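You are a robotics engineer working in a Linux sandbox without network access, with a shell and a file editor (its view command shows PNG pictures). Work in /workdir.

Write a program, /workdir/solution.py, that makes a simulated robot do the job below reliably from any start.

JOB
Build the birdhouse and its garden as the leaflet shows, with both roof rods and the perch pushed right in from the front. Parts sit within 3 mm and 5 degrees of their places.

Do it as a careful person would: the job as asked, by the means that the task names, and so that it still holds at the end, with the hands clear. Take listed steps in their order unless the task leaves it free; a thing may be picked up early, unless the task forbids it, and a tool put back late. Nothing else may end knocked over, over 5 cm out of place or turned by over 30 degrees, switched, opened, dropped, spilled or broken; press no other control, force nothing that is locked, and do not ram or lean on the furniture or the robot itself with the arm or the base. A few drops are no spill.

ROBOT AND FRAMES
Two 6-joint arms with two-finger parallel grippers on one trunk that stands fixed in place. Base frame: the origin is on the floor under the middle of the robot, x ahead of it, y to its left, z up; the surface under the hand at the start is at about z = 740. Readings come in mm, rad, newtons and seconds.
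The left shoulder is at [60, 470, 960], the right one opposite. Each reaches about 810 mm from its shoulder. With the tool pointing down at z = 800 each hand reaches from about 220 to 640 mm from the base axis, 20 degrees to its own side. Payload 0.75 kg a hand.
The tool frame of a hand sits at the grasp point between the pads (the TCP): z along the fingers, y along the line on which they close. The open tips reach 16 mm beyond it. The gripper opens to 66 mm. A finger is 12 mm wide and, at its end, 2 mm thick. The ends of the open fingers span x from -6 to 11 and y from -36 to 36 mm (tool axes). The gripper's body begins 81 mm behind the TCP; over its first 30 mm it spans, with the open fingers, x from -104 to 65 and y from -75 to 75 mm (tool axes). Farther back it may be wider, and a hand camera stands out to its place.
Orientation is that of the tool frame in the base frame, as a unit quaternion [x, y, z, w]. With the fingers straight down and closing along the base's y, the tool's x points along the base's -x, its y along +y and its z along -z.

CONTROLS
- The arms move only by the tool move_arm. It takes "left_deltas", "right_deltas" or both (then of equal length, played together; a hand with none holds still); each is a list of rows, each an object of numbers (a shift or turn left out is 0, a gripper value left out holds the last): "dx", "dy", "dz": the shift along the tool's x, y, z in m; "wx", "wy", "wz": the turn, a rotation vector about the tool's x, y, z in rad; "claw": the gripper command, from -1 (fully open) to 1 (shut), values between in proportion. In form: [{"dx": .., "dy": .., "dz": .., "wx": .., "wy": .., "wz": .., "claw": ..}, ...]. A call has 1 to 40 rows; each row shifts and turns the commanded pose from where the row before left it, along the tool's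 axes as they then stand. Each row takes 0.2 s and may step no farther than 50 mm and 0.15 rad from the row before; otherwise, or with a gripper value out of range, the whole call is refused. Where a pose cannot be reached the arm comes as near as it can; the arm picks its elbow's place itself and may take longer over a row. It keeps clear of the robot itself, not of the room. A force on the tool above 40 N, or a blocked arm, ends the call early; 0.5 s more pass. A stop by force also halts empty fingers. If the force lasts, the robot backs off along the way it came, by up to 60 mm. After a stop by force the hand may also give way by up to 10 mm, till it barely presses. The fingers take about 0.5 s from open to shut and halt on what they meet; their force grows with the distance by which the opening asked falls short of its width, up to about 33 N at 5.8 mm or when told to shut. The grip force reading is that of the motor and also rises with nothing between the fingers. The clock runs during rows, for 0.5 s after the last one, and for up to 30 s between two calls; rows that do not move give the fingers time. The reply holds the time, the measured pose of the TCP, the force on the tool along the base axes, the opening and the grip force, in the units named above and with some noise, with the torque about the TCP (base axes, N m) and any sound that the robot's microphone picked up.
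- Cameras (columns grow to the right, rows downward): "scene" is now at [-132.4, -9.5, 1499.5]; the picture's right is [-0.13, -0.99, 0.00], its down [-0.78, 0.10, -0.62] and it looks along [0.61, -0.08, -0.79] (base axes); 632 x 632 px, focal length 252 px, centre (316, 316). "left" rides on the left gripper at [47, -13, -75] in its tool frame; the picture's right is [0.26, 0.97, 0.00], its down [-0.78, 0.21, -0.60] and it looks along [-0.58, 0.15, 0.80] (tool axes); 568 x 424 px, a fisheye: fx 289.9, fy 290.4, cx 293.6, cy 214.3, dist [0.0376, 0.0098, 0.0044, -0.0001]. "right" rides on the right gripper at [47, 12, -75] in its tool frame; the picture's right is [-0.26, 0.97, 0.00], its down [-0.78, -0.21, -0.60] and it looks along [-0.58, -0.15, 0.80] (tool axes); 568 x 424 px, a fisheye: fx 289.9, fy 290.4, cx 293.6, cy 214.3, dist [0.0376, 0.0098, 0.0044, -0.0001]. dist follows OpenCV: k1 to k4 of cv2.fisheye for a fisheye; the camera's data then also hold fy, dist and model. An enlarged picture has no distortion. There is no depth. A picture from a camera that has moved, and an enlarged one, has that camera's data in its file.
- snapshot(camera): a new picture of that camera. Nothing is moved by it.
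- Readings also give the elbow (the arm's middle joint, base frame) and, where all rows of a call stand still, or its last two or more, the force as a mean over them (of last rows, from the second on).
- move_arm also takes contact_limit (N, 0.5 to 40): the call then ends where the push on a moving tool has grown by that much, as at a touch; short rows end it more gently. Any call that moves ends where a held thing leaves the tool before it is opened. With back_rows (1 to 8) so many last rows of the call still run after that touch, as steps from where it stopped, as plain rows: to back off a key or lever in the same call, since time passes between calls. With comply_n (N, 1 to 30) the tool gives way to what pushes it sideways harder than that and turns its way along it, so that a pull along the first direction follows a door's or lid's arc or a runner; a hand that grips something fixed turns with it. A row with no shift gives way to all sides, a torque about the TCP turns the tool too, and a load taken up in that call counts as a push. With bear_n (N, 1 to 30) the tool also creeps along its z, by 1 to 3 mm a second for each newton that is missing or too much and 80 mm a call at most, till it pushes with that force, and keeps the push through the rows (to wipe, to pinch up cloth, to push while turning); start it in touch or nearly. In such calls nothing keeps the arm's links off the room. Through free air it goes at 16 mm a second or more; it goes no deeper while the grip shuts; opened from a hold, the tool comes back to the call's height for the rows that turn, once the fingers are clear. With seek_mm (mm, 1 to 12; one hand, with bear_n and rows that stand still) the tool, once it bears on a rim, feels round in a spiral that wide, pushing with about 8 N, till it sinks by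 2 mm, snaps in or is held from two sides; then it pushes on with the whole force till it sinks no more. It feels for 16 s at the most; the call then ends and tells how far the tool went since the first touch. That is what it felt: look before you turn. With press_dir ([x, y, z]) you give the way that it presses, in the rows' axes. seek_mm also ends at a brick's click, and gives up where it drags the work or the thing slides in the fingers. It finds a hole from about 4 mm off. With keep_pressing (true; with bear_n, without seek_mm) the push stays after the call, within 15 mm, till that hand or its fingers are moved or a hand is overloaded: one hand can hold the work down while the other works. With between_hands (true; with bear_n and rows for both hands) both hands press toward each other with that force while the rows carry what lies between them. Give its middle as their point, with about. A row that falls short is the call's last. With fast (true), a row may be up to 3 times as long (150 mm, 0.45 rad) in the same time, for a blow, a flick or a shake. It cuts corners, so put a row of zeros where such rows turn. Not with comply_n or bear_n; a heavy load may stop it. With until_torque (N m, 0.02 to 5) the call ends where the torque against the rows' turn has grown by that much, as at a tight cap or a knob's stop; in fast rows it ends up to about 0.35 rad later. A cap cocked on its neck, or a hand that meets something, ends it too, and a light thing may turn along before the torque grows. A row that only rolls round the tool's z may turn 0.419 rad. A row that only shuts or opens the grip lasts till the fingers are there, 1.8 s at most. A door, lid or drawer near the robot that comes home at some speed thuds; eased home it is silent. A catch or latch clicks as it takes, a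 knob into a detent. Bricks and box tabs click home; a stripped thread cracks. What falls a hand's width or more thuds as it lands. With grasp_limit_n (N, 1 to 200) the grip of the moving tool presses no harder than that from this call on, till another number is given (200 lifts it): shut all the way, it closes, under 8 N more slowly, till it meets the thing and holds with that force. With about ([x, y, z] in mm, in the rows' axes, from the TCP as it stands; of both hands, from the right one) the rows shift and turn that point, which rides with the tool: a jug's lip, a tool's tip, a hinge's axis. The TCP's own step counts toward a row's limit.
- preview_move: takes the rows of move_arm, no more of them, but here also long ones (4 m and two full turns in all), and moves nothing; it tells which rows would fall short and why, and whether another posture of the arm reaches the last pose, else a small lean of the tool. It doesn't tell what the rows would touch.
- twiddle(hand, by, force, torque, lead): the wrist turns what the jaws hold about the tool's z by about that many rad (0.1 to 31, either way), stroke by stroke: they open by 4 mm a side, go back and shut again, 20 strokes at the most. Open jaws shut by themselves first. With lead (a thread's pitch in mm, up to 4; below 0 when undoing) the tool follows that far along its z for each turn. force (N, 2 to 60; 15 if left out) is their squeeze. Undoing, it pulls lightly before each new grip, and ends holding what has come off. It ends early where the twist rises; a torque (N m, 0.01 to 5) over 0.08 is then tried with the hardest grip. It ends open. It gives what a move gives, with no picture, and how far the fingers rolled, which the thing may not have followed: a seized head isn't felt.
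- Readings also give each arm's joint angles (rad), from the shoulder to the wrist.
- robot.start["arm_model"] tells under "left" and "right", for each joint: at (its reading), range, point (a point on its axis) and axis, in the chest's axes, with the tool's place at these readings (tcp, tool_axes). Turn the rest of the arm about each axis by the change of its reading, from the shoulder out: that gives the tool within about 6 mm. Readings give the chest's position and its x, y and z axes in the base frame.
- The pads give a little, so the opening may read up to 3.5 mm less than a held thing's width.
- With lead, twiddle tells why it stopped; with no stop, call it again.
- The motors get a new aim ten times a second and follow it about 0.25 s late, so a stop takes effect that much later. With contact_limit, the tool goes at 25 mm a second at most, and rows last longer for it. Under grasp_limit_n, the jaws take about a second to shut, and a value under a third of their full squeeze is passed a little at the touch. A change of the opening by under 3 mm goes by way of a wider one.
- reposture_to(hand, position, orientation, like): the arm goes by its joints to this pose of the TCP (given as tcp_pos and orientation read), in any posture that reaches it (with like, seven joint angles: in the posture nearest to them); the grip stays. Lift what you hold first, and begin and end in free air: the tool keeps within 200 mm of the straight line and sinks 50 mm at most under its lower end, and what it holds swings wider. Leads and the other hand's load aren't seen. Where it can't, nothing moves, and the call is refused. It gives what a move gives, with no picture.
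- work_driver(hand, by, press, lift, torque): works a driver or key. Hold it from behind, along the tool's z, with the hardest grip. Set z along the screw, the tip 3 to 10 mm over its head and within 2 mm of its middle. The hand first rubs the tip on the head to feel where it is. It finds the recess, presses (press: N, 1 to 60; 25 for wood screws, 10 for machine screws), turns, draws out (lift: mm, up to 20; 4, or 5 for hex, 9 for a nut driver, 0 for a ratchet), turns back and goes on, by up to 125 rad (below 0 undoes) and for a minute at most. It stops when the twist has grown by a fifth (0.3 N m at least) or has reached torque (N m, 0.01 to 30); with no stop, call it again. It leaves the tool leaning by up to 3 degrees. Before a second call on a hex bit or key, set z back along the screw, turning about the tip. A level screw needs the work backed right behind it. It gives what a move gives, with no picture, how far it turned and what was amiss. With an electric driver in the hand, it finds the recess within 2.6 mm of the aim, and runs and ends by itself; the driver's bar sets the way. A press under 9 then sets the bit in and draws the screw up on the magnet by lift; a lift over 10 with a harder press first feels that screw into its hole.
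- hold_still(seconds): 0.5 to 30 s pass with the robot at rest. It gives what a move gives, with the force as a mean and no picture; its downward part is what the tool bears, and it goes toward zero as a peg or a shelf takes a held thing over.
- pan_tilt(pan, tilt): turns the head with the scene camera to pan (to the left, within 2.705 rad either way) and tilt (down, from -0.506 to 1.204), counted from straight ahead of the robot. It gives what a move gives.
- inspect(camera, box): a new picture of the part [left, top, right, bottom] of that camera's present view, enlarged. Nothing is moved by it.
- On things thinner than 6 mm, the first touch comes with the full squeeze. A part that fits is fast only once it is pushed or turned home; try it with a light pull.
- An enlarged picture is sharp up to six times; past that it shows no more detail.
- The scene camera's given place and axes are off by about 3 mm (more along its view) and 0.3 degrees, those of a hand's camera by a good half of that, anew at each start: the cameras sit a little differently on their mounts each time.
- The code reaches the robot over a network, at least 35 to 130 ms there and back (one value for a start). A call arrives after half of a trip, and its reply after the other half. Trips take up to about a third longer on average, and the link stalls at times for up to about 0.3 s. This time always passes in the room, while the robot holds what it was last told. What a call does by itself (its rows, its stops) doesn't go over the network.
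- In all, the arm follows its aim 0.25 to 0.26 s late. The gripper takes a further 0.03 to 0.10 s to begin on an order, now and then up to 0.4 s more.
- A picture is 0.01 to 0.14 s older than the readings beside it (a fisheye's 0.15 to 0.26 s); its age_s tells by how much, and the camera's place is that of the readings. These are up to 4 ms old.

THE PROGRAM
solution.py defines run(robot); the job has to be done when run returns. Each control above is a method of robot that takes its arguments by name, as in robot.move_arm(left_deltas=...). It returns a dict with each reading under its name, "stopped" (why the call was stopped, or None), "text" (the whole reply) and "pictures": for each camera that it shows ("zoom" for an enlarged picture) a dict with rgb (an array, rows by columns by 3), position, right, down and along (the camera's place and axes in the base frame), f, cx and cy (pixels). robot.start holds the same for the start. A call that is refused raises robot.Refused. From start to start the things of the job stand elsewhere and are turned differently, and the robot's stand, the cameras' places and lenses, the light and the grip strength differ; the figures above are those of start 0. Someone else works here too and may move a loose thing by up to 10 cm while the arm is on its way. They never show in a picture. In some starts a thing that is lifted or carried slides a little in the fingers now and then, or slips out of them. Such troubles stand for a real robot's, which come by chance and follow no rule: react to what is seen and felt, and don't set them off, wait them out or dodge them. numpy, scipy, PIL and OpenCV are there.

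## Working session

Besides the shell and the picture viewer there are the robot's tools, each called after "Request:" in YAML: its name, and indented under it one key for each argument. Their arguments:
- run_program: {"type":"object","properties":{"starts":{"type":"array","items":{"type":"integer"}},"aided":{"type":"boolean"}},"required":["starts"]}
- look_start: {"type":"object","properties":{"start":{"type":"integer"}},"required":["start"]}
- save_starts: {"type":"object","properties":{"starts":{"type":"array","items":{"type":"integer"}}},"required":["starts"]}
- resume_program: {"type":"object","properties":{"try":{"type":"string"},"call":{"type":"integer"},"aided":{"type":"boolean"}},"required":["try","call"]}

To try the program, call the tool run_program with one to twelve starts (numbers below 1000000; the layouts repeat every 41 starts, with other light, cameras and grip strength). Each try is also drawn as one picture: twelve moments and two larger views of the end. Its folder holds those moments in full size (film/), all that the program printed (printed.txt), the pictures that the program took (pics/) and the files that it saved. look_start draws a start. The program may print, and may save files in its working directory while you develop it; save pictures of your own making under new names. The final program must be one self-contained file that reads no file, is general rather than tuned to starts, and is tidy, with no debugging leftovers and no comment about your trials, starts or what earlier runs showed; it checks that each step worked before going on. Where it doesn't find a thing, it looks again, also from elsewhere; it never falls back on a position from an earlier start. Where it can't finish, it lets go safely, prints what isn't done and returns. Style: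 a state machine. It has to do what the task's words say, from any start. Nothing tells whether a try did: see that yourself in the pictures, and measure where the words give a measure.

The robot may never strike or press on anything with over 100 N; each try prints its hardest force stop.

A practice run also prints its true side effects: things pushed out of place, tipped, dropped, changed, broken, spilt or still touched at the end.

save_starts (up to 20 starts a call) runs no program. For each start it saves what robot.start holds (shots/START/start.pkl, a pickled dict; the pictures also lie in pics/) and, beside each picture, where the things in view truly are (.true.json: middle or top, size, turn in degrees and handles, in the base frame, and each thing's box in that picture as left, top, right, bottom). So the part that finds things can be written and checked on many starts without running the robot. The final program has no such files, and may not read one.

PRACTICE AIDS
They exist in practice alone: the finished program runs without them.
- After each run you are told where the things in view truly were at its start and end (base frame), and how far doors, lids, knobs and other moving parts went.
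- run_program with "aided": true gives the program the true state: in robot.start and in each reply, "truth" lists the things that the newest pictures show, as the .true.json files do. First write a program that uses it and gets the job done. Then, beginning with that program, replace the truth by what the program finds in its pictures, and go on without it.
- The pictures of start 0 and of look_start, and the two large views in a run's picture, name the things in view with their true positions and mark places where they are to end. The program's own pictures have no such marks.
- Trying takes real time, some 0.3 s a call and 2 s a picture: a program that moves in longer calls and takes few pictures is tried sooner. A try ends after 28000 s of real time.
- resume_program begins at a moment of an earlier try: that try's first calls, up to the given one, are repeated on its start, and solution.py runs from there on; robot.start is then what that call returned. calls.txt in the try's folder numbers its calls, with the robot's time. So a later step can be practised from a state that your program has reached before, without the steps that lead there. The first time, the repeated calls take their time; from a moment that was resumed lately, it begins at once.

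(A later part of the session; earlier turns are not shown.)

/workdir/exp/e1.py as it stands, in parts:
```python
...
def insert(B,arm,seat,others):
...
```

```bash
cd /workdir && cut -c1-260 runs/014_start6/log.txt | sed -n 60,220p
```

```text
[  63   10]   fit 44 0.0s yellow tulip 72/97% | moved yellow tulip 2.4mm 2.5d (0.7s)
[  63   10]   fit 45 0.0s yellow tulip 76/95% | moved yellow tulip 1.2mm 1.6d (0.4s)
[  63   10]   fit 46 0.0s yellow tulip 70/96% | moved yellow tulip 2.5mm 2.4d (0.7s)
[  63   10]   fit 47 0.0s yellow tulip 72/97% | moved yellow tulip 2.6mm 3.5d (0.8s)
[  63   10] found yellow tulip [322.02 380.92 766.8 ] -15.91 0.94
[  74   28]   fit 48 0.2s floor 906/92% wall holder 37/87% roof holder 98/96% rod rest 58/98% garden holder 42/97% | moved right hand 5.2mm 2.2d (1.2s)
[  74   28]   learn right 1 left over [ 0.34 -0.26  0.14] [-0.08 -0.08 -0.02]
[  82   32]   fit 49 0.4s floor 304/86% roof holder 191/95% rod rest 124/94% ridge 220/82% first roof panel 288/89% second roof panel 276/91% | moved right hand 5.6mm 0.2d (2.1s)
[  82   32]   learn right 2 left over [-0.98 -0.79 -0.63] [-0.06  0.13  0.06]
[  94   38]   fit 50 0.3s floor 174/72% roof holder 73/98% rod rest 241/90% first rod 141/90% second rod 137/88% | moved 
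[  94   38]   learn right 3 left over [-0.04 -0.42  0.04] [-0.1  -0.04 -0.09]
[ 108   46]   fit 51 0.2s floor 765/95% wall holder 36/92% roof holder 113/91% rod rest 31/98% garden holder 23/95% | moved right hand 1.4mm 0.1d (0.7s)
[ 108   46]   learn right 4 left over [ 0.06 -0.48  0.23] [-0.11  0.   -0.03]
[ 125   56]   fit 52 0.3s floor 874/94% roof holder 112/85% rod rest 41/63% garden holder 32/100% | moved left hand 9.1mm 4.6d (2.4s)
[ 125   56]   learn left 1 left over [-0.91  0.53 -0.8 ] [0.13 0.24 0.04]
[ 134   59]   fit 53 0.6s floor 76/93% wall holder 211/97% plain gable 284/92% entrance gable 401/92% second wall 209/94% first wall 205/98% | moved wall holder 1.0mm 0.0d (0.5s), left hand 2.9mm 0.2d (1.3s)
[ 134   59]   learn left 2 left over [-0.77 -0.25  0.15] [-0.03  0.02 -0.01]
[ 145   65]   fit 54 0.2s floor 152/83% wall holder 81/99% garden holder 178/98% first fence 215/93% second fence 171/88% | moved left hand 2.4mm 0.5d (1.2s)
[ 145   65]   learn left 3 left over [ 0.19 -0.76 -0.25] [-0.26  0.04  0.01]
[ 160   73]   fit 55 0.1s floor 645/93% roof holder 96/92% rod rest 52/76% garden holder 18/100% | moved left hand 2.6mm 0.2d (1.1s)
[ 160   73]   learn left 4 left over [0.69 0.04 0.03] [ 0.01 -0.14  0.08]
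[ 170   79]   plan plain gable left pick 2.5 place 0.0 zpick [ 0.87 -0.02 -0.5 ] xz -0.9 zplace [-0.01 -0.87 -0.5 ] xz -0.9 q [-0.21  0.2   2.46 -0.28 -0.65  0.11] [-0.56  0.89  1.08 -1.2   0.86  1.67] checks 1 1
[ 183   83]   fit 56 0.1s wall holder 135/96% plain gable 199/97% | moved left hand 2.0mm 0.7d (1.3s)
[ 183   83]   learn left 5 left over [ 0.29 -0.01 -0.52] [ 0.28 -0.19  0.08]
[ 192   89]   settle [ 0.47  0.11 -0.56] 0.74
[ 195   90] gripped plain gable 5.20
[ 229  101]   fit 57 0.4s floor 459/99% wall holder 45/83% roof holder 95/84% rod rest 63/46% plain gable 496/92% | moved wall holder 2.1mm 0.2d (1.1s), rod rest 2.1mm 0.9d (1.4s), left hand 2.4mm 0.3d (1.5s), right hand 1.3mm 0.2d (0.7s), plain gable 3.0mm 0.
[ 229  101]   fit 58 0.5s floor 459/99% wall holder 45/83% roof holder 97/84% rod rest 57/53% plain gable 493/92% | moved wall holder 2.4mm 0.2d (0.4s), rod rest 3.2mm 0.8d (0.6s), left hand 2.6mm 0.4d (0.6s), right hand 1.4mm 0.2d (0.2s), plain gable 3.3mm 0.
[ 229  101]   learn left 6 left over [-0.15  0.94  0.15] [ 0.14  0.18 -0.15]
[ 229  101]   learn right 5 left over [ 0.17 -0.03 -0.23] [ 0.05 -0.05  0.01]
[ 229  101] look True in hand [ 3.45 -0.14  0.5 ] [-0.27 -0.43 -0.24] err [ 1.4   1.29 36.4 ] [ 0.29 -0.25  0.15]
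[ 243  104]   fit 59 0.3s floor 430/99% wall holder 43/81% roof holder 103/79% rod rest 73/49% plain gable 501/92% | moved 
[ 243  104]   fit 60 0.3s floor 430/99% wall holder 43/81% roof holder 103/79% rod rest 73/49% plain gable 501/92% | moved rod rest 1.0mm 0.1d (0.2s)
[ 244  104]   fit 61 0.4s floor 430/99% wall holder 43/81% roof holder 103/79% rod rest 73/49% plain gable 501/92% | moved rod rest 1.0mm 0.1d (0.1s)
[ 244  104] look False in hand [-0. -0. -0.] [0. 0. 0.] err [-1.3   0.92 11.76] [ 0.23  0.12 -0.08]
[ 244  104]   settle [0.97 1.31 0.76] 1.80
[ 250  107]   settle [-0.66  1.21 -1.93] 2.37
[ 255  109]   settle [-0.04  0.44 -0.97] 1.07
[ 259  111]   settle [ 0.64  0.13 -1.39] 1.54
[ 267  114] peck [1.06 1.04 8.02] [ 0.35 -0.24 -0.18] [ 2.5 -0.7 -1.1]
[ 278  116]   fit 62 0.3s floor 429/99% wall holder 44/82% roof holder 105/79% rod rest 70/46% plain gable 485/92% | moved 
[ 278  116]   fit 63 0.3s floor 429/99% wall holder 44/83% roof holder 105/78% rod rest 71/46% plain gable 486/92% | moved 
[ 278  116]   fit 64 0.3s floor 429/99% wall holder 44/83% roof holder 105/78% rod rest 71/45% plain gable 486/92% | moved 
[ 278  116] look False in hand [-0. -0. -0.] [0. 0. 0.] err [ 0.99  1.07 14.9 ] [ 0.39 -0.26 -0.12]
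[ 278  116]   settle [ 1.11 -1.04  3.9 ] 4.19
[ 284  119]   settle [ 1.72 -1.05  3.83] 4.33
[ 288  120]   settle [-1.54  0.24  1.68] 2.29
[ 293  122]   settle [ 0.97 -0.41  1.01] 1.46
[ 301  126] peck [1.15 0.19 7.97] [ 0.32 -0.29 -0.28] [0.3 0.9 1.1]
[ 311  127]   fit 65 0.3s floor 428/99% wall holder 43/82% roof holder 101/77% rod rest 80/51% plain gable 445/93% | moved plain gable 1.2mm 0.7d (0.4s)
[ 311  127]   learn left 6 left over [-0.19  0.85  0.2 ] [ 0.15  0.24 -0.12]
[ 311  127]   learn right 5 left over [ 0.21  0.12 -0.19] [ 0.07 -0.06  0.03]
[ 311  127] look True in hand [ 0.04 -0.15 -0.08] [-0.39 -0.09  0.5 ] err [-0.23 -0.18  5.82] [0.57 0.17 0.02]
[ 311  127]   settle [-0.09  0.25 -5.18] 5.19
[ 317  129]   settle [-0.73 -1.51  3.35] 3.75
[ 321  131]   settle [-0.6  0.9 -1.2] 1.62
[ 325  133]   settle [0.51 1.11 1.05] 1.61
[ 335  136] peck [1.53 0.86 9.13] [ 0.45 -0.2  -0.24] [-4.6  3.1  1.6]
[ 345  138]   fit 66 0.3s floor 394/99% wall holder 43/81% roof holder 102/75% rod rest 73/48% plain gable 502/91% | moved 
[ 345  138]   fit 67 0.3s floor 394/99% wall holder 43/81% roof holder 102/76% rod rest 73/47% plain gable 502/90% | moved 
[ 345  138]   fit 68 0.3s floor 394/99% wall holder 43/81% roof holder 102/77% rod rest 73/48% plain gable 502/90% | moved 
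[ 345  138] look False in hand [-0. -0. -0.] [0. 0. 0.] err [ 0.6  -1.72  8.81] [-0.5   0.    0.09]
[ 345  138]   settle [-1.79 -0.58 -2.19] 2.89
[ 351  141]   settle [-1.4   0.4  -2.24] 2.67
[ 355  142]   settle [0.03 0.11 0.08] 0.14
[ 361  144] peck [ 0.83  2.76 10.52] [ 0.54 -0.19  0.26] [-2.7  2.  -0.2]
[ 366  147] push 0 [2.76 3.66 8.91] [ 0.82 -0.72  0.16] [ 7.9 -4.6  1.2]
[ 372  149] push -3 [3.08 3.01 8.21] [ 0.88 -0.63 -0.06] [-3.7  0.5  1.2]
[ 379  152] push -8 [5.45 4.87 8.22] [ 0.63 -1.55  0.56] [ 5.1 -1.5  4.3]
[ 387  152]   fit 69 0.3s floor 416/99% wall holder 41/81% roof holder 102/80% rod rest 66/51% plain gable 500/92% | moved rod rest 1.2mm 0.3d (0.7s), plain gable 3.7mm 1.9d (0.8s)
[ 387  152]   learn left 6 left over [-0.23  0.86  0.08] [ 0.19  0.26 -0.13]
[ 387  152]   learn right 5 left over [ 0.2   0.18 -0.34] [ 0.07 -0.07  0.03]
[ 387  152] look True in hand [-0.45  0.16  0.07] [ 0.84  1.56 -0.67] err [2.23 2.77 8.72] [-0.35  0.    0.1 ]
[ 403  157]   fit 70 0.3s floor 412/99% wall holder 42/82% roof holder 115/81% rod rest 46/52% plain gable 608/92% | moved 
[ 403  157]   learn left 6 left over [-0.37  0.86  0.34] [ 0.17  0.25 -0.06]
[ 403  157]   learn right 5 left over [ 0.21  0.2  -0.38] [ 0.07 -0.07  0.03]
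[ 403  157] look True in hand [ 0.    0.03 -0.5 ] [0.36 0.   0.  ] err [2.23 2.74 8.72] [0.  0.  0.1]
[ 403  157]   plan entrance gable left pick 0.1 place 0.3 zpick [ 0.26 -0.01 -0.97] xz -0.3 zplace [-0.   -0.26 -0.97] xz -0.3 q [-0.28  0.28  1.86  0.1   0.69 -0.35] [-0.85  0.81  0.92 -0.18  1.15  0.75] checks 1 1
[ 416  163]   fit 71 0.1s wall holder 184/97% entrance gable 456/94% | moved wall holder 2.4mm 0.3d (1.2s), left hand 1.2mm 0.3d (1.1s)
[ 416  163]   learn left 7 left over [ 0.05 -0.47 -0.56] [ 0.16 -0.05 -0.14]
[ 424  168]   settle [0.26 0.38 0.35] 0.58
[ 427  169] gripped entrance gable 4.80
[ 454  178]   fit 72 0.9s floor 798/95% wall holder 47/78% roof holder 76/72% rod rest 46/65% garden holder 27/96% entrance gable 690/93% plain gable 464/94% | moved wall holder 2.4mm 0.3d (1.2s), rod rest 4.1mm 0.2d (2.0s), garden holder 2.1mm 0.0d (1.1s)
[ 454  178]   learn left 8 left over [ 0.19  0.3  -0.31] [ 0.14  0.05 -0.01]
[ 454  178]   learn right 5 left over [ 0.24 -0.03 -0.15] [ 0.04 -0.09  0.03]
[ 454  178] look True in hand [ 0.35  0.24 -0.45] [-0.28 -0.03 -0.08] err [ 1.88 -0.2  38.16] [ 0.5  -0.4  -0.22]
[ 469  182]   fit 73 0.6s floor 777/93% wall holder 51/81% roof holder 71/75% rod rest 40/87% garden holder 26/82% entrance gable 682/93% plain gable 380/93% | moved 
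[ 469  182]   learn left 8 left over [ 0.13  0.43 -0.27] [ 0.07  0.03 -0.03]
[ 469  182]   learn right 5 left over [ 0.26 -0.   -0.18] [ 0.04 -0.1   0.03]
[ 469  182] look True in hand [-0.04 -0.05 -0.15] [-0.09 -0.05  0.11] err [ 0.59  0.02 13.85] [ 0.21 -0.14 -0.14]
[ 469  182]   settle [ 0.04 -0.61  2.85] 2.91
[ 475  184]   settle [-0.82  2.31  0.63] 2.53
[ 479  186]   settle [ 0.47  1.14 -2.07] 2.41
[ 484  188]   settle [ 1.36 -1.9  -1.78] 2.93
[ 493  191] peck [ 0.16 -0.64  8.07] [ 0.08  0.05 -0.24] [ 5.5 -7.  -0.8]
[ 504  193]   fit 74 0.8s floor 779/94% wall holder 50/85% roof holder 69/76% rod rest 40/79% garden holder 17/87% entrance gable 685/94% plain gable 377/94% | moved 
[ 505  193]   learn left 8 left over [ 0.04  0.3  -0.14] [ 0.07  0.01 -0.01]
[ 505  193]   learn right 5 left over [ 0.25 -0.1  -0.05] [ 0.03 -0.09  0.02]
[ 505  193] look True in hand [-0.03 -0.02  0.05] [-0.13 -0.05  0.  ] err [-0.23 -1.23 13.72] [-0.11  0.09  0.08]
[ 505  193]   settle [-1.24  0.26  2.72] 3.00
[ 511  195]   settle [ 0.35 -1.93  2.92] 3.52
[ 515  197]   settle [ 1.61 -0.11  1.22] 2.03
[ 520  199]   settle [-0.12 -0.04  2.98] 2.98
[ 530  203] peck [1.   1.27 6.63] [ 0.23 -0.21  0.06] [ 1.1 -1.5  0.1]
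[ 543  204]   fit 75 0.7s floor 753/93% wall holder 51/84% roof holder 64/73% rod rest 40/77% garden holder 17/69% entrance gable 686/92% plain gable 341/95% | moved garden holder 2.6mm 0.0d (1.3s)
[ 543  204]   learn left 8 left over [ 0.21  0.42 -0.33] [ 0.12  0.04 -0.07]
[ 543  204]   learn right 5 left over [ 0.24 -0.03 -0.21] [ 0.03 -0.09  0.02]
[ 543  204] look True in hand [ 0.07 -0.02 -0.11] [-0.1   0.03  0.02] err [-1.   -0.75  8.41] [-0.09  0.21  0.  ]
[ 543  204]   settle [-0.75  1.04 -2.59] 2.89
[ 549  207]   settle [0.47 0.4  1.59] 1.71
[ 553  208]   settle [-0.32  1.5   1.06] 1.87
[ 556  210]   settle [-0.63 -0.1   0.99] 1.17
[ 564  214] peck [0.2  0.38 3.94] [ 0.13 -0.07  0.08] [  9.1 -10.    1.2]
[ 571  216] push 0 [-0.29 -0.32  0.08] [0.01 0.07 0.01] [ 5.3 -6.3  0.9]
[ 577  218] push -3 [-0.14  0.24 -0.05] [ 0.01 -0.07  0.13] [-4.6  6.  -1.4]
[ 585  220] push -8 [ 1.09  1.93 -0.29] [ 0.13 -0.65  0.29] [-3.1  3.1  2.6]
[ 592  220]   fit 76 0.6s floor 763/94% wall holder 53/86% roof holder 59/75% rod rest 38/76% garden holder 15/93% entrance gable 642/93% plain gable 315/96% | moved entrance gable 2.4mm 1.2d (0.7s)
[ 592  220]   learn left 8 left over [ 0.1   0.42 -0.35] [ 0.1   0.04 -0.  ]
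[ 592  220]   learn right 5 left over [ 0.29 -0.17  0.03] [ 0.01 -0.1   0.04]
[ 592  220] look True in hand [-0.14  0.24  0.  ] [ 1.05  0.67 -0.08] err [-0.1   0.06 -0.09] [-0.86  0.01  0.01]
```

View /workdir/start0/pics/000_scene.png

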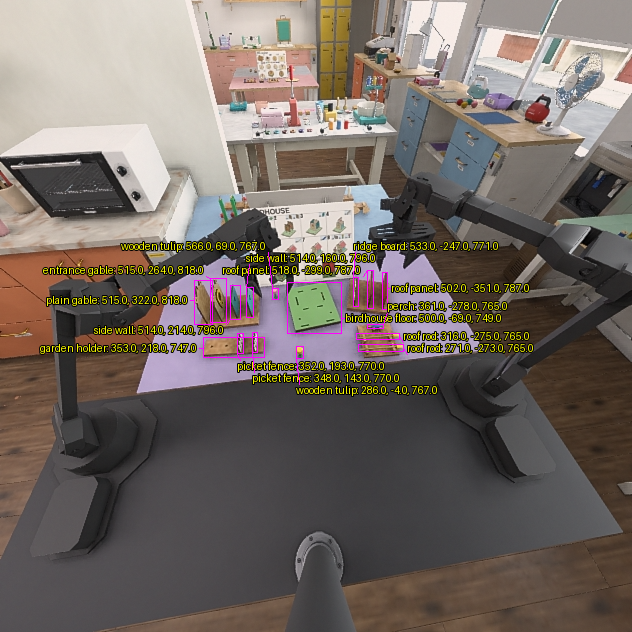

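```bash
cd /workdir && ls runs/014_start6 runs/014_start6/film v; cat runs/014_start6/calls.txt | head -120 | cut -c1-150
```

```text
runs/014_start6:
calls.txt
dbg
film
film.png
hang.txt
log.txt
pics
printed.txt
solution.py

runs/014_start6/film:
00_0s.png
01_22s.png
02_38s.png
03_59s.png
04_73s.png
05_90s.png
06_107s.png
07_127s.png
08_143s.png
09_172s.png
10_191s.png
11_224s.png

v:
a.png
b.png
1 5.0 s move_arm
2 9.7 s move_arm
3 9.8 s inspect
4 10.2 s inspect
5 10.3 s inspect
6 10.4 s inspect
7 10.5 s inspect
8 11.0 s inspect
9 12.5 s inspect
10 14.6 s inspect
11 15.7 s inspect
12 17.5 s inspect
13 22.0 s inspect
14 22.5 s inspect
15 22.7 s inspect
16 22.8 s inspect
17 23.3 s inspect
18 28.0 s move_arm
19 28.1 s inspect
20 28.1 s inspect
21 31.7 s move_arm
22 31.8 s inspect
23 31.9 s inspect
24 38.1 s move_arm
25 38.1 s inspect
26 38.2 s inspect
27 45.6 s move_arm
28 45.6 s inspect
29 45.7 s inspect
30 51.1 s move_arm
31 55.7 s move_arm
32 55.8 s inspect
33 55.9 s inspect
34 59.1 s move_arm
35 59.2 s inspect
36 59.3 s inspect
37 64.6 s move_arm
38 64.6 s inspect
39 64.7 s inspect
40 72.6 s move_arm
41 72.8 s inspect
42 72.9 s inspect
43 79.0 s move_arm
44 83.4 s move_arm
45 83.5 s inspect
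46 83.5 s inspect
47 85.0 s move_arm
48 87.0 s move_arm
49 89.0 s move_arm
50 90.2 s move_arm
51 92.3 s move_arm
52 93.7 s move_arm
53 101.0 s move_arm
54 101.0 s inspect
55 101.1 s inspect
56 101.2 s inspect
57 104.1 s move_arm
58 104.2 s inspect
59 104.3 s inspect
60 104.3 s inspect
61 107.2 s move_arm
62 108.9 s move_arm
63 110.7 s move_arm
64 112.5 s move_arm
65 114.2 s move_arm
66 115.6 s move_arm
67 115.6 s inspect
68 115.7 s inspect
69 115.8 s inspect
70 118.6 s move_arm
71 120.4 s move_arm
72 122.2 s move_arm
73 123.9 s move_arm
74 125.7 s move_arm
75 127.0 s move_arm
76 127.1 s inspect
77 127.2 s inspect
78 127.2 s inspect
79 129.4 s move_arm
80 131.2 s move_arm
81 132.9 s move_arm
82 134.7 s move_arm
83 136.4 s move_arm
84 137.8 s move_arm
85 137.9 s inspect
86 137.9 s inspect
87 138.0 s inspect
88 140.8 s move_arm
89 142.5 s move_arm
90 144.3 s move_arm
91 146.7 s move_arm
92 149.2 s move_arm
93 152.0 s move_arm
94 152.0 s inspect
95 152.1 s inspect
96 152.2 s inspect
97 153.7 s move_arm
98 155.7 s move_arm
99 157.1 s move_arm
100 157.1 s inspect
101 157.2 s inspect
102 157.2 s inspect
103 162.7 s move_arm
104 162.8 s inspect
105 162.8 s inspect
106 164.2 s move_arm
107 166.1 s move_arm
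108 168.2 s move_arm
109 169.4 s move_arm
110 171.5 s move_arm
111 172.9 s move_arm
112 178.3 s move_arm
113 178.4 s inspect
114 178.4 s inspect
115 178.5 s inspect
116 181.6 s move_arm
117 181.6 s inspect
118 181.7 s inspect
119 181.8 s inspect
120 184.2 s move_arm
```

View /workdir/runs/014_start6/film.png

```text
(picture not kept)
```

View /workdir/runs/014_start6/dbg/075.jpg

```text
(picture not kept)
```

```bash
cd /workdir && cat > exp/m1.py <<'E'
import sys;sys.path.insert(0,'/workdir/tools')
from sol import *
import dbg
for s in (6,13):
    R=dbg.rows(f'runs/014_start{s}/dbg/moves.rows')
    print(s)
    for side,st,rows,ways,q,free,force in R:
        if side=='left': print(len(rows),'F' if free else ' ','move',((rows[-1]-st)*1000).round().astype(int),'last',((rows[-1]-(rows[-2] if len(rows)>1 else st))*1000).round(0).astype(int),'err',((q-rows[-1])*1000).round(1))
E
python3 exp/m1.py | cut -c1-170
```

```text
6
17 F move [1354 -721  644    2 -131  899] last [ 38 -20  18   0  -4  25] err [-3.3  1.6 -5.9  4.7  5.7 -7. ]
17 F move [-1261   625  -454  -112  -238    97] last [-23  12  -8  -2  -4   2] err [-4.5 -2.4 13.9  4.2 -8.2 -1.6]
9 F move [ 352 -370  290  293  100  448] last [ 18 -18  14  15   5  22] err [ 5.9  2.4 -6.9 -9.3  1.4  8.3]
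17 F move [ -193    79   301  -595  -315 -1625] last [ -4   2   6 -12  -7 -34] err [ 0.1  6.4 -4.  -1.1 -0.9  0.2]
32 F move [-420  433 -323 1120 -404 2470] last [-5  5 -3 12 -4 27] err [ -3.7   1.1   4.2  14.5   2.9 -12.9]
19 F move [  863  -317   239 -1591   384   181] last [ 18  -6   5 -33   8   4] err [ 3.6  2.3 -4.5 -2.5  0.5  6. ]
16 F move [  -39     2   596   509 -1585 -1395] last [  0  48  10  35 -54 -42] err [-1.  -7.3  2.8 -5.9 10.6  7.2]
4 F move [ 21 117 -82  29 -36 -20] last [  3  19 -14   4  -5  -2] err [-2.7  0.5  6.6 -4.1 -1.4  4.4]
4 F move [ 18  80 -70  37 -12 -27] last [  3  13 -12   6  -2  -4] err [-0.8  3.2 -1.7 -4.2 -2.1 -0.7]
5   move [  0 -52  -5 -30  53  35] last [ 0 -6 -1 -3  6  4] err [ 1.3  0.5 -0.6 14.2 -1.5 -9.6]
1 F move [  0 -50  -7 -35  54  40] last [  0 -50  -7 -35  54  40] err [-0.   2.8  0.6 -2.  -0.5 -1.6]
29 F move [ -341   739 -1378  -802  1421  1401] last [  0  14  14 -20 -12  32] err [-3.7 -9.  -1.6  4.8  1.2 -1. ]
4 F move [  1  35  14 -28 -14  51] last [ 0  6  2 -5 -2  8] err [ 1.5 -0.3  1.8  1.6 -0.4  5.2]
3 F move [-2  3 -1 -4 -1 -2] last [ 2  2  2 -4 -4  3] err [ 0.8  2.8 -1.   4.   0.8 -7.3]
3 F move [-1 -3  1 -4 -1  7] last [ 2  2  2 -4 -4  4] err [ 0.5  2.4 -2.2  2.   1.  -3.2]
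3 F move [-1 -2  2 -2 -1  3] last [ 2  2  2 -4 -4  3] err [ 0.6  2.4  0.7 -3.  -2.2  4.9]
3 F move [-1 -2 -1  3  2 -5] last [ 2  2  2 -4 -4  3] err [ 0.4  1.8 -0.7  2.1  0.7 -9.2]
3   move [  0   9   3 -11  -6  25] last [ 2  4  2 -6 -3 12] err [ 0.  -3.5 -3.  -0.6  2.6  2.3]
1 F move [  0  -9   0  12   3 -21] last [  0  -9   0  12   3 -21] err [-0.1 -3.   0.2 -4.  -0.2  7.3]
3 F move [ 0  5  0  2 -1 -4] last [-2 -2 -2  4  4 -3] err [ 0.6 -5.6  1.3 -5.1  0.7 11.6]
3 F move [ -1   6  -1   5  -1 -12] last [-2 -2 -2  4  4 -6] err [ -2.5  -5.5   1.3   9.   -2.3 -17.3]
3 F move [ 3  5 -1 -9  2 17] last [-2 -2 -2  4  4 -3] err [ 0.7  0.9 -4.2 -0.2  0.6 -2.2]
3 F move [-1 -1  4  0 -1  2] last [-2 -2 -2  4  4 -3] err [ 0.3  1.5  1.1  1.9 -1.4  3.7]
3   move [  0   9   2 -11  -3  12] last [-2 -2 -2  3  3 -3] err [-0.2 -4.7  0.1 -2.8  3.7  5.4]
1 F move [  0  -8  -3  14   2 -24] last [  0  -8  -3  14   2 -24] err [-1.3  7.3  7.1 -7.3 -5.2 14.2]
3 F move [  3   0 -17   9  14 -25] last [  2  -2  -8   5   7 -12] err [-1.3 -2.3 -5.9  2.6  6.5 -5.3]
3 F move [ 1  2  6 -3 -7  5] last [ 1 -2 -2  4  4 -3] err [ 0.8 -2.   8.2 -4.2 -2.8  4.9]
3 F move [-1  2 -8  4  3 -5] last [ 1 -2 -4  4  4 -3] err [ 1.5 -2.1 -1.   4.6  2.5 -3.1]
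3 F move [-1  2  1 -5 -2  3] last [ 1 -2 -2  4  4 -3] err [-1.  -2.5 -5.2 -0.4 -2.7 -7.1]
3   move [ 1 13  8 -9 -2 22] last [ 1 -2 -2  4  4 -3] err [-1.3 -5.5 -3.5  1.8  2.3  0.4]
1 F move [  1  -7   0   9   4 -19] last [  1  -7   0   9   4 -19] err [-1.   7.  -0.5 -4.3 -0.2 -1.4]
3 F move [ 1 -5  1  2 -1  5] last [ 1 -2  2  4  4 -3] err [ 0.   3.7 -0.5  0.9  4.3  1.9]
3 F move [ 0 -4  0 -1 -4 -2] last [ 1 -2  2  4  4 -3] err [-0.2 -1.4  2.4 -0.3 -0.6  3.9]
3   move [ 0 12  0 -9 -4 11] last [ 1 -2  2  4  4 -3] err [-0.3 -9.2 -1.4  1.9 -4.5 -3.3]
6   move [ 0 17  3 -8  1 14] last [ 0  1  0 -1  0  1] err [  0.  -11.3  -1.7  -7.8  -3.2   6.2]
7   move [ 0 16  3  4  1  1] last [0 1 0 0 0 0] err [ -1.1 -14.9  -3.9  -1.7   0.5   0.3]
8   move [ 1 23  5 -5 -4 11] last [0 1 0 0 0 1] err [  1.5 -18.2  -4.9 -19.5  -0.7   0.1]
4   move [ 42 -73  89  -5  30  36] last [  7 -12  14   0   5   5] err [ 2.  -0.8 -2.   0.7 -4.8 -4.2]
19 F move [  224  -651   672  1310   -63 -2058] last [  0  14  21   3 -36  -4] err [ 3.8 -5.3  3.5 -1.7 -0.5  1. ]
4 F move [ -4  70   7  10 -70  -1] last [ -1  12   1   2 -11   0] err [ 3.1  0.1  0.9 -3.1 -0.1  1.7]
4 F move [  0  51   4   7 -56  -5] last [ 0  9  0  1 -9 -1] err [-0.4  0.6 -2.4  4.   3.5 -0.1]
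5   move [  0 -24 -18  -4  42   6] last [ 0 -3 -2  0  5  1] err [-1.7  6.7 -3.5  3.2 -0.1 -9. ]
1 F move [  0 -22 -20  -4  42   6] last [  0 -22 -20  -4  42   6] err [ -2.8   4.6  -1.8   4.8  -1.5 -10. ]
21 F move [-558  539 -956 -281  465 1095] last [  0  21   0  -1 -20   4] err [ -4.8 -12.   10.4  -0.4  -8.3   2.8]
4 F move [  3  24  40  -5 -52  10] last [ 1  4  6 -1 -8  2] err [-0.7 -3.3  2.6 -1.1 -0.2  1.2]
3 F move [ 1  6 -2 -1  0 -1] last [ 1  3  2 -4 -4  3] err [ 1.7  2.4 -7.6  0.2 14.3  1.2]
3 F move [ -2  -2   8   0 -14  -1] last [ 1  2  4 -4 -7  3] err [ 1.7  2.7  1.5  0.5 -1.8 -2.7]
3 F move [-2 -3 -2 -1  2  3] last [ 1  2  2 -4 -4  3] err [-0.2  4.  -0.8 -0.8 -8.8 -0.5]
3 F move [ 0 -4  1  1  9  1] last [ 1  2  2 -4 -4  3] err [ 0.2  2.9  6.7 -0.5 -8.7  1.3]
3   move [ 0  2  6 -1 -9  2] last [ 2  2  3 -4 -4  3] err [-1.7 -4.  -4.6  1.7  8.6  0.7]
1 F move [  2  -2 -12   0  13  -5] last [  2  -2 -12   0  13  -5] err [-0.6  0.3 -6.2  0.1 10.1 -3.9]
3 F move [ 1  3  4 -1 -9  4] last [ 2 -2 -2 -4  4 -4] err [-2.5 -3.9 -1.8  0.8 -0.5  6.6]
3 F move [ 2  4  2 -1  0 -7] last [ 2 -2 -2 -4  4 -4] err [ 2.  -3.6  3.2 -0.4 -4.6  1.3]
3 F move [-2  4 -3  0  5 -1] last [ 2 -2 -2 -4  4 -4] err [ 1.2 -3.2 -3.8 -2.1  6.3 -2.4]
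3 F move [-1  3  4  2 -6  2] last [ 2 -2 -2 -4  4 -4] err [-0.3 -1.   1.5  3.  -4.5 -0.3]
3   move [  0   6  12  -4 -13   4] last [ 2 -2 -2 -4  3 -3] err [ 0.2 -2.1 -2.6  0.6 -0.8 -0.8]
1 F move [  0  -4 -14   1  22  -3] last [  0  -4 -14   1  22  -3] err [-0.6  2.5  9.8 -0.7 -8.8  2.5]
3 F move [ 1 -1 -6 -1  3  0] last [-2 -2 -3  4  3 -4] err [ 1.4 -1.4 -2.6 -0.6  4.   0.7]
3 F move [-1  1  3  1 -4 -1] last [-2 -2 -2  4  3 -4] err [ 0.9 -1.8 -0.8  1.1  6.  -2.3]
3 F move [-1  2  1 -1 -6  2] last [-2 -2 -2  4  3 -4] err [ 0.6 -1.3 -0.7 -2.7  2.8  0.9]
3 F move [-1  1  1  3 -3 -1] last [-2 -2 -2  4  3 -4] err [-0.3  1.9 -2.9  1.7 -4.1 -2.1]
3   move [  0   3  16  -3 -13   6] last [-2 -2 -2  4  3 -3] err [-0.3 -1.7  5.3  0.8 -6.4 -0.7]
4   move [ 0  5  3 -2 -5  3] last [ 0  1  1  0 -1  1] err [-0.7 -1.   1.5  1.2  0.2 -1.1]
4   move [ 1  4  4 -2 -8  3] last [ 0  1  1  0 -1  0] err [ 0.8 -4.  -2.3 -0.1  4.9 -2.5]
5   move [ -1   8  11  -1 -18   5] last [ 0  1  1  0 -2  1] err [  4.4 -11.9  -1.7  -6.    3.8  -0.4]
13
16 F move [1344 -670  487    0  -25  890] last [ 40 -20  14   0  -1  26] err [-2.7  5.   1.   3.  -7.2  1.7]
15 F move [-1174   510  -312  -114  -261   102] last [-26  11  -7  -2  -6   2] err [-6.2  3.8 -6.6  0.2  8.7 -9. ]
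8 F move [271 -81 -31 326 206 526] last [15 -4 -2 18 11 29] err [ 1.   1.3 -1.   2.4 -2.1 -2.5]
19 F move [  122   -55   447  -604  -325 -1639] last [  2  -1   8 -11  -6 -30] err [ 1.3 -1.9 -1.5 -3.3 -2.8  3.9]
17 F move [-349  161  -74  596 -220 1225] last [-21  10  -4  36 -13  75] err [ 1.5 -1.2  7.1 -0.1  0.9 -5.5]
17 F move [-335  155  -78  571 -211 1178] last [-7  3 -1 12 -4 24] err [-1.5 -0.4 -1.  -3.  -1.1  8.7]
19 F move [  965  -208    77 -1601   528   334] last [ 20  -4   2 -33  11   7] err [ 1.2  0.2  1.7 -0.1 -3.3  4.6]
30 F move [ -246   100   447  3468  -636 -4513] last [ -3   1   6  46  -8 -59] err [ 1.5  3.   2.1  3.6 -1.  -7.1]
4 F move [ 30  83 -85  30 -23 -10] last [  5  14 -14   4  -4  -1] err [ 0.3 -1.1  4.5  0.5  6.8 -2.5]
4 F move [ 16  75 -71  33  -3 -21] last [  2  12 -12   5  -1  -3] err [ -0.1  -1.4  -0.6   4.5 -12.8  -1.2]
3 F move [ 0  1  1 -5 13  1] last [ 2  2 -2  4 -4 -3] err [ -3.6   0.3  -2.8 -12.6   3.   12.5]
3 F move [  4   0   3  13  -3 -13] last [ 2  2 -2  6 -4 -6] err [ 3.9 -1.1 -0.4  8.3  0.8 -7.4]
3 F move [-4  1  0 -8 -1  7] last [ 2  2 -2  4 -4 -3] err [-0.   0.8 -0.5 -5.9 -4.   3.5]
5   move [  0 -44  -4 -41 -43  46] last [ 0 -5 -1 -5 -5  5] err [-2.4  4.5  0.2  3.3  7.6 -3.1]
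1 F move [  0 -42  -6 -48 -42  54] last [  0 -42  -6 -48 -42  54] err [-6.5  0.5  1.4 -0.9  9.7 -3. ]
24 F move [  -99    -6  -820 -1854   465  2112] last [  -7   26  -38 -136   34  155] err [-0.6 -6.9 13.   4.  -7.6 -3.6]
24 F move [  -94   703  -506 -1877   277  2348] last [  0  21   0  -7 -10  20] err [  3.2   5.5 -24.2   7.2   5.7  -9.3]
4 F move [ -4  32  25 -10 -14  48] last [-1  6  3 -2 -2  8] err [ 0.5 -3.8 10.4 -1.3  2.  -2.7]
3 F move [  0   8 -12  -1  -2   4] last [-2  4  2 -3 -3  4] err [-0.5 -0.8  7.1  0.4 -3.4 12. ]
3 F move [  0   1  -7   0   3 -12] last [-2  2  2 -3 -3  4] err [  1.9   5.3  -3.7   0.4   1.5 -10.5]
3 F move [-2 -5  4  0 -2 10] last [-2  2  2 -3 -3  5] err [-0.5  3.8  3.5 -1.6 -1.7  5.4]
3 F move [ 1 -4 -4  2  2 -5] last [-2  2  2 -3 -3  4] err [-2.2  3.5 -3.6  1.2 -1.5 -3.7]
3   move [ 2  7  6 -6 -4 16] last [-2  3  3 -3 -3  8] err [ 0.6 -6.5 -1.2  1.4  3.8  1.5]
1 F move [ -1  -6  -2   5   3 -17] last [ -1  -6  -2   5   3 -17] err [ 0.7 -7.6  2.6 -2.8  2.4  6.3]
3 F move [ 0 11 -4  1 -1 -5] last [-2 -2 -2  3  3 -3] err [ -1.9 -10.4  -0.2   0.6  -1.4  -0.5]
3 F move [ 2 10  0 -1  1  0] last [-2 -2 -2  3  3 -3] err [ 0.2  2.8 -0.3  0.7 -1.1  4.6]
3 F move [ 0 -3  0 -1  1 -5] last [-2 -2 -2  3  3 -3] err [ 0.7  1.5  5.4 -1.5  0.5 -3.6]
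3 F move [-1 -2 -5  2 -1  4] last [-2 -2 -3  3  3 -3] err [  2.3   1.7 -15.7   3.7   7.5  -9.1]
3   move [ -2   8  18  -9 -13  22] last [-2 -2 -2  4  3 -4] err [ 1.  -3.1 -3.3 -7.4 -3.1  6. ]
1 F move [ -1  -9   0  13  10 -22] last [ -1  -9   0  13  10 -22] err [ 0.1  4.7  3.6 -2.9 -5.7  6.5]
3 F move [  1   1  -2 -10   7   6] last [-2 -2 -2  3  4 -4] err [ 0.3  2.1 -9.7  5.5  6.5 -5.1]
3 F move [ 0 -2 10 -6 -7  5] last [-2 -2 -2  3  3 -4] err [-3.2  2.2 -8.7 -0.2  2.6 -9.8]
3 F move [ 3 -2  9  0 -3 10] last [-2 -2 -2  3  3 -4] err [-3.3 -1.8  4.   1.5 -6.   2. ]
3 F move [ 3  2 -4 -2  6 -2] last [-2 -2 -2  3  3 -4] err [ 2.3 -1.7  3.9 -3.5 -2.3  4. ]
3   move [-2 12 -1 -1 -3  9] last [-2 -2 -2  4  3 -3] err [ 2.4 -8.4  9.8 -7.6 -1.8  7.4]
1 F move [ -2  -4 -13  14   8 -23] last [ -2  -4 -13  14   8 -23] err [ 0.2 -8.5 12.7 -2.9 -7.3  3.8]
3 F move [  0  11 -13   3   5  -2] last [-2 -2 -6  3  4 -4] err [  0.7  -0.7 -23.4   4.5  12.4  -6.5]
3 F move [ -1   1  23  -4 -12   7] last [-2 -2 -2  3  4 -4] err [ 0.5  8.  -2.4 -1.5  0.9  2.5]
3 F move [-1 -8  2  2 -1 -2] last [-2 -4 -2  3  4 -4] err [ 0.5  6.7 -0.9 -2.3 -1.2  2.4]
3 F move [ 0 -7  1  2  1 -2] last [-2 -3 -2  3  4 -4] err [-1.5  0.2  6.4 -2.3 -3.2  2.3]
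3   move [ 2 10 -4 -3 -2 10] last [-2 -2 -2  3  4 -4] err [ -1.8 -11.7  12.4  -6.5  -6.7  -2.1]
5   move [  2  19 -11   3   3  11] last [ 0  2 -1  0  0  1] err [  1.4 -14.2   8.1 -15.2  -3.1  -8.9]
6   move [-1 19 -7 13  1 15] last [ 0  2 -1  1  0  1] err [ -0.1 -18.4   7.5 -16.6  -1.  -12.5]
8   move [ 0 27 -7 13 -3 22] last [0 2 0 1 0 1] err [ -3.3 -23.4   2.8 -14.    1.7 -15. ]
4   move [ 45 -52  52   8  39  19] last [ 8 -8  8  2  7  3] err [ 2.3  0.1  5.8  2.5  0.8 -1. ]
21 F move [   95  -586   587  1234  -234 -2127] last [  0  12  22   3 -34  -5] err [ 2.3 -4.1 -0.8  5.  10.8 -2.3]
4 F move [  6  61   9  -4 -74   5] last [  1  11   1  -1 -12   1] err [ 0.2  1.   2.9 -3.4  0.4  7.4]
4 F move [  4  46  -1   6 -49  -9] last [ 1  8  0  1 -8 -2] err [-1.4 -1.2  0.5  3.8  0.2 -6.8]
5   move [  0 -20 -19  -3  39   5] last [ 0 -2 -2  0  4  1] err [ 0.4  2.7  2.8 -4.1 -5.5  5.4]
1 F move [  0 -19 -20  -3  39   5] last [  0 -19 -20  -3  39   5] err [ 0.3  3.1  2.2 -3.7 -3.7  0.4]
23 F move [-444  280 -520 -316  346 1376] last [  0  11  19  -1 -30   6] err [  0.4   3.5 -15.2   5.9  13.   -1.6]
4 F move [-15  41  -1  28 -12  -9] last [-2  7 -1  5 -2 -2] err [ 1.7  2.2 -0.2 -1.3 -1.1  4.6]
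3 F move [-1 -2  4  0 -4 -3] last [-1  2 -2  4 -4 -3] err [-1.1 -0.3  3.2  2.2  2.1 -0.5]
3 F move [ 1  0 -3 -2 -2  1] last [-1  2 -2  4 -4 -3] err [ 0.  -0.7  5.  -1.3 -4.7 -4.4]
3 F move [ 0  1 -5  1  5  4] last [-1  2 -3  4 -4 -3] err [ 0.2 -0.8 -1.2  0.1 -5.  -2.2]
3 F move [0 1 1 0 5 2] last [-1  2 -2  4 -4 -3] err [ 0.3 -0.8  8.1 -1.3 -6.8  4.6]
3   move [  0   7   4   0 -10  -1] last [-2  3 -2  4 -5 -4] err [  0.5   4.5 -15.9  -0.1  15.2   0.8]
1 F move [ -1 -11   1   1   6  -5] last [ -1 -11   1   1   6  -5] err [-0.   7.3 -3.5  3.5  7.   0.2]
3 F move [-1 -5  4  2 -7 -2] last [-1 -3  2  4  4 -4] err [-2.1 -8.1  1.2 -3.2 -2.1  0.5]
3 F move [ 2  8 -1  3  2  0] last [-1 -2  2  4  4 -4] err [ 1.  -6.  -1.9  1.4  0.8 -3.7]
3 F move [-1  6  2 -1 -1  4] last [-1 -2  2  4  4 -4] err [ 1.5  1.7 -7.6 -1.4 11.7  2.3]
3 F move [ -2  -2   8   1 -12  -2] last [-1 -2  4  4  4 -4] err [ 1.1  4.3 -5.9 -3.2 -0.4  3.7]
3   move [ -1   1  18   2 -17   0] last [-2 -2  9  4  4 -3] err [ -3.  -11.8   7.1   2.7  -6.    2.1]
1 F move [  3   5 -22  -1  27  -6] last [  3   5 -22  -1  27  -6] err [-2.4  1.7  3.7  1.7  0.8 -3.8]
3 F move [ 3 -2  3 -6 -8  5] last [ 2  2 -2 -4  4 -4] err [-1.4  3.6 -6.1  2.2 -2.4 -2.1]
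3 F move [ 1 -4  6 -2  2  2] last [ 2  2 -2 -4  4 -4] err [ 1.   2.5  1.  -1.4 -0.7  0.2]
3 F move [-1 -2 -1  1  1  0] last [ 2  2 -2 -4  4 -4] err [ 0.3  1.3 -2.3  2.2  4.6 -0. ]
3 F move [ 0 -1  2 -2 -5  0] last [ 2  2 -2 -4  4 -4] err [ 0.3  0.7 -0.6  0.2 -3.5  0. ]
3   move [  0   5  12  -1 -14   4] last [ 2  3 -2 -4  3 -3] err [-0.6 -5.4 -3.6 -0.4 -2.5 -0.5]
1 F move [  1  -2 -11   2  24  -4] last [  1  -2 -11   2  24  -4] err [-0.6 -0.3  5.8  2.3 -7.6 -4.3]
```

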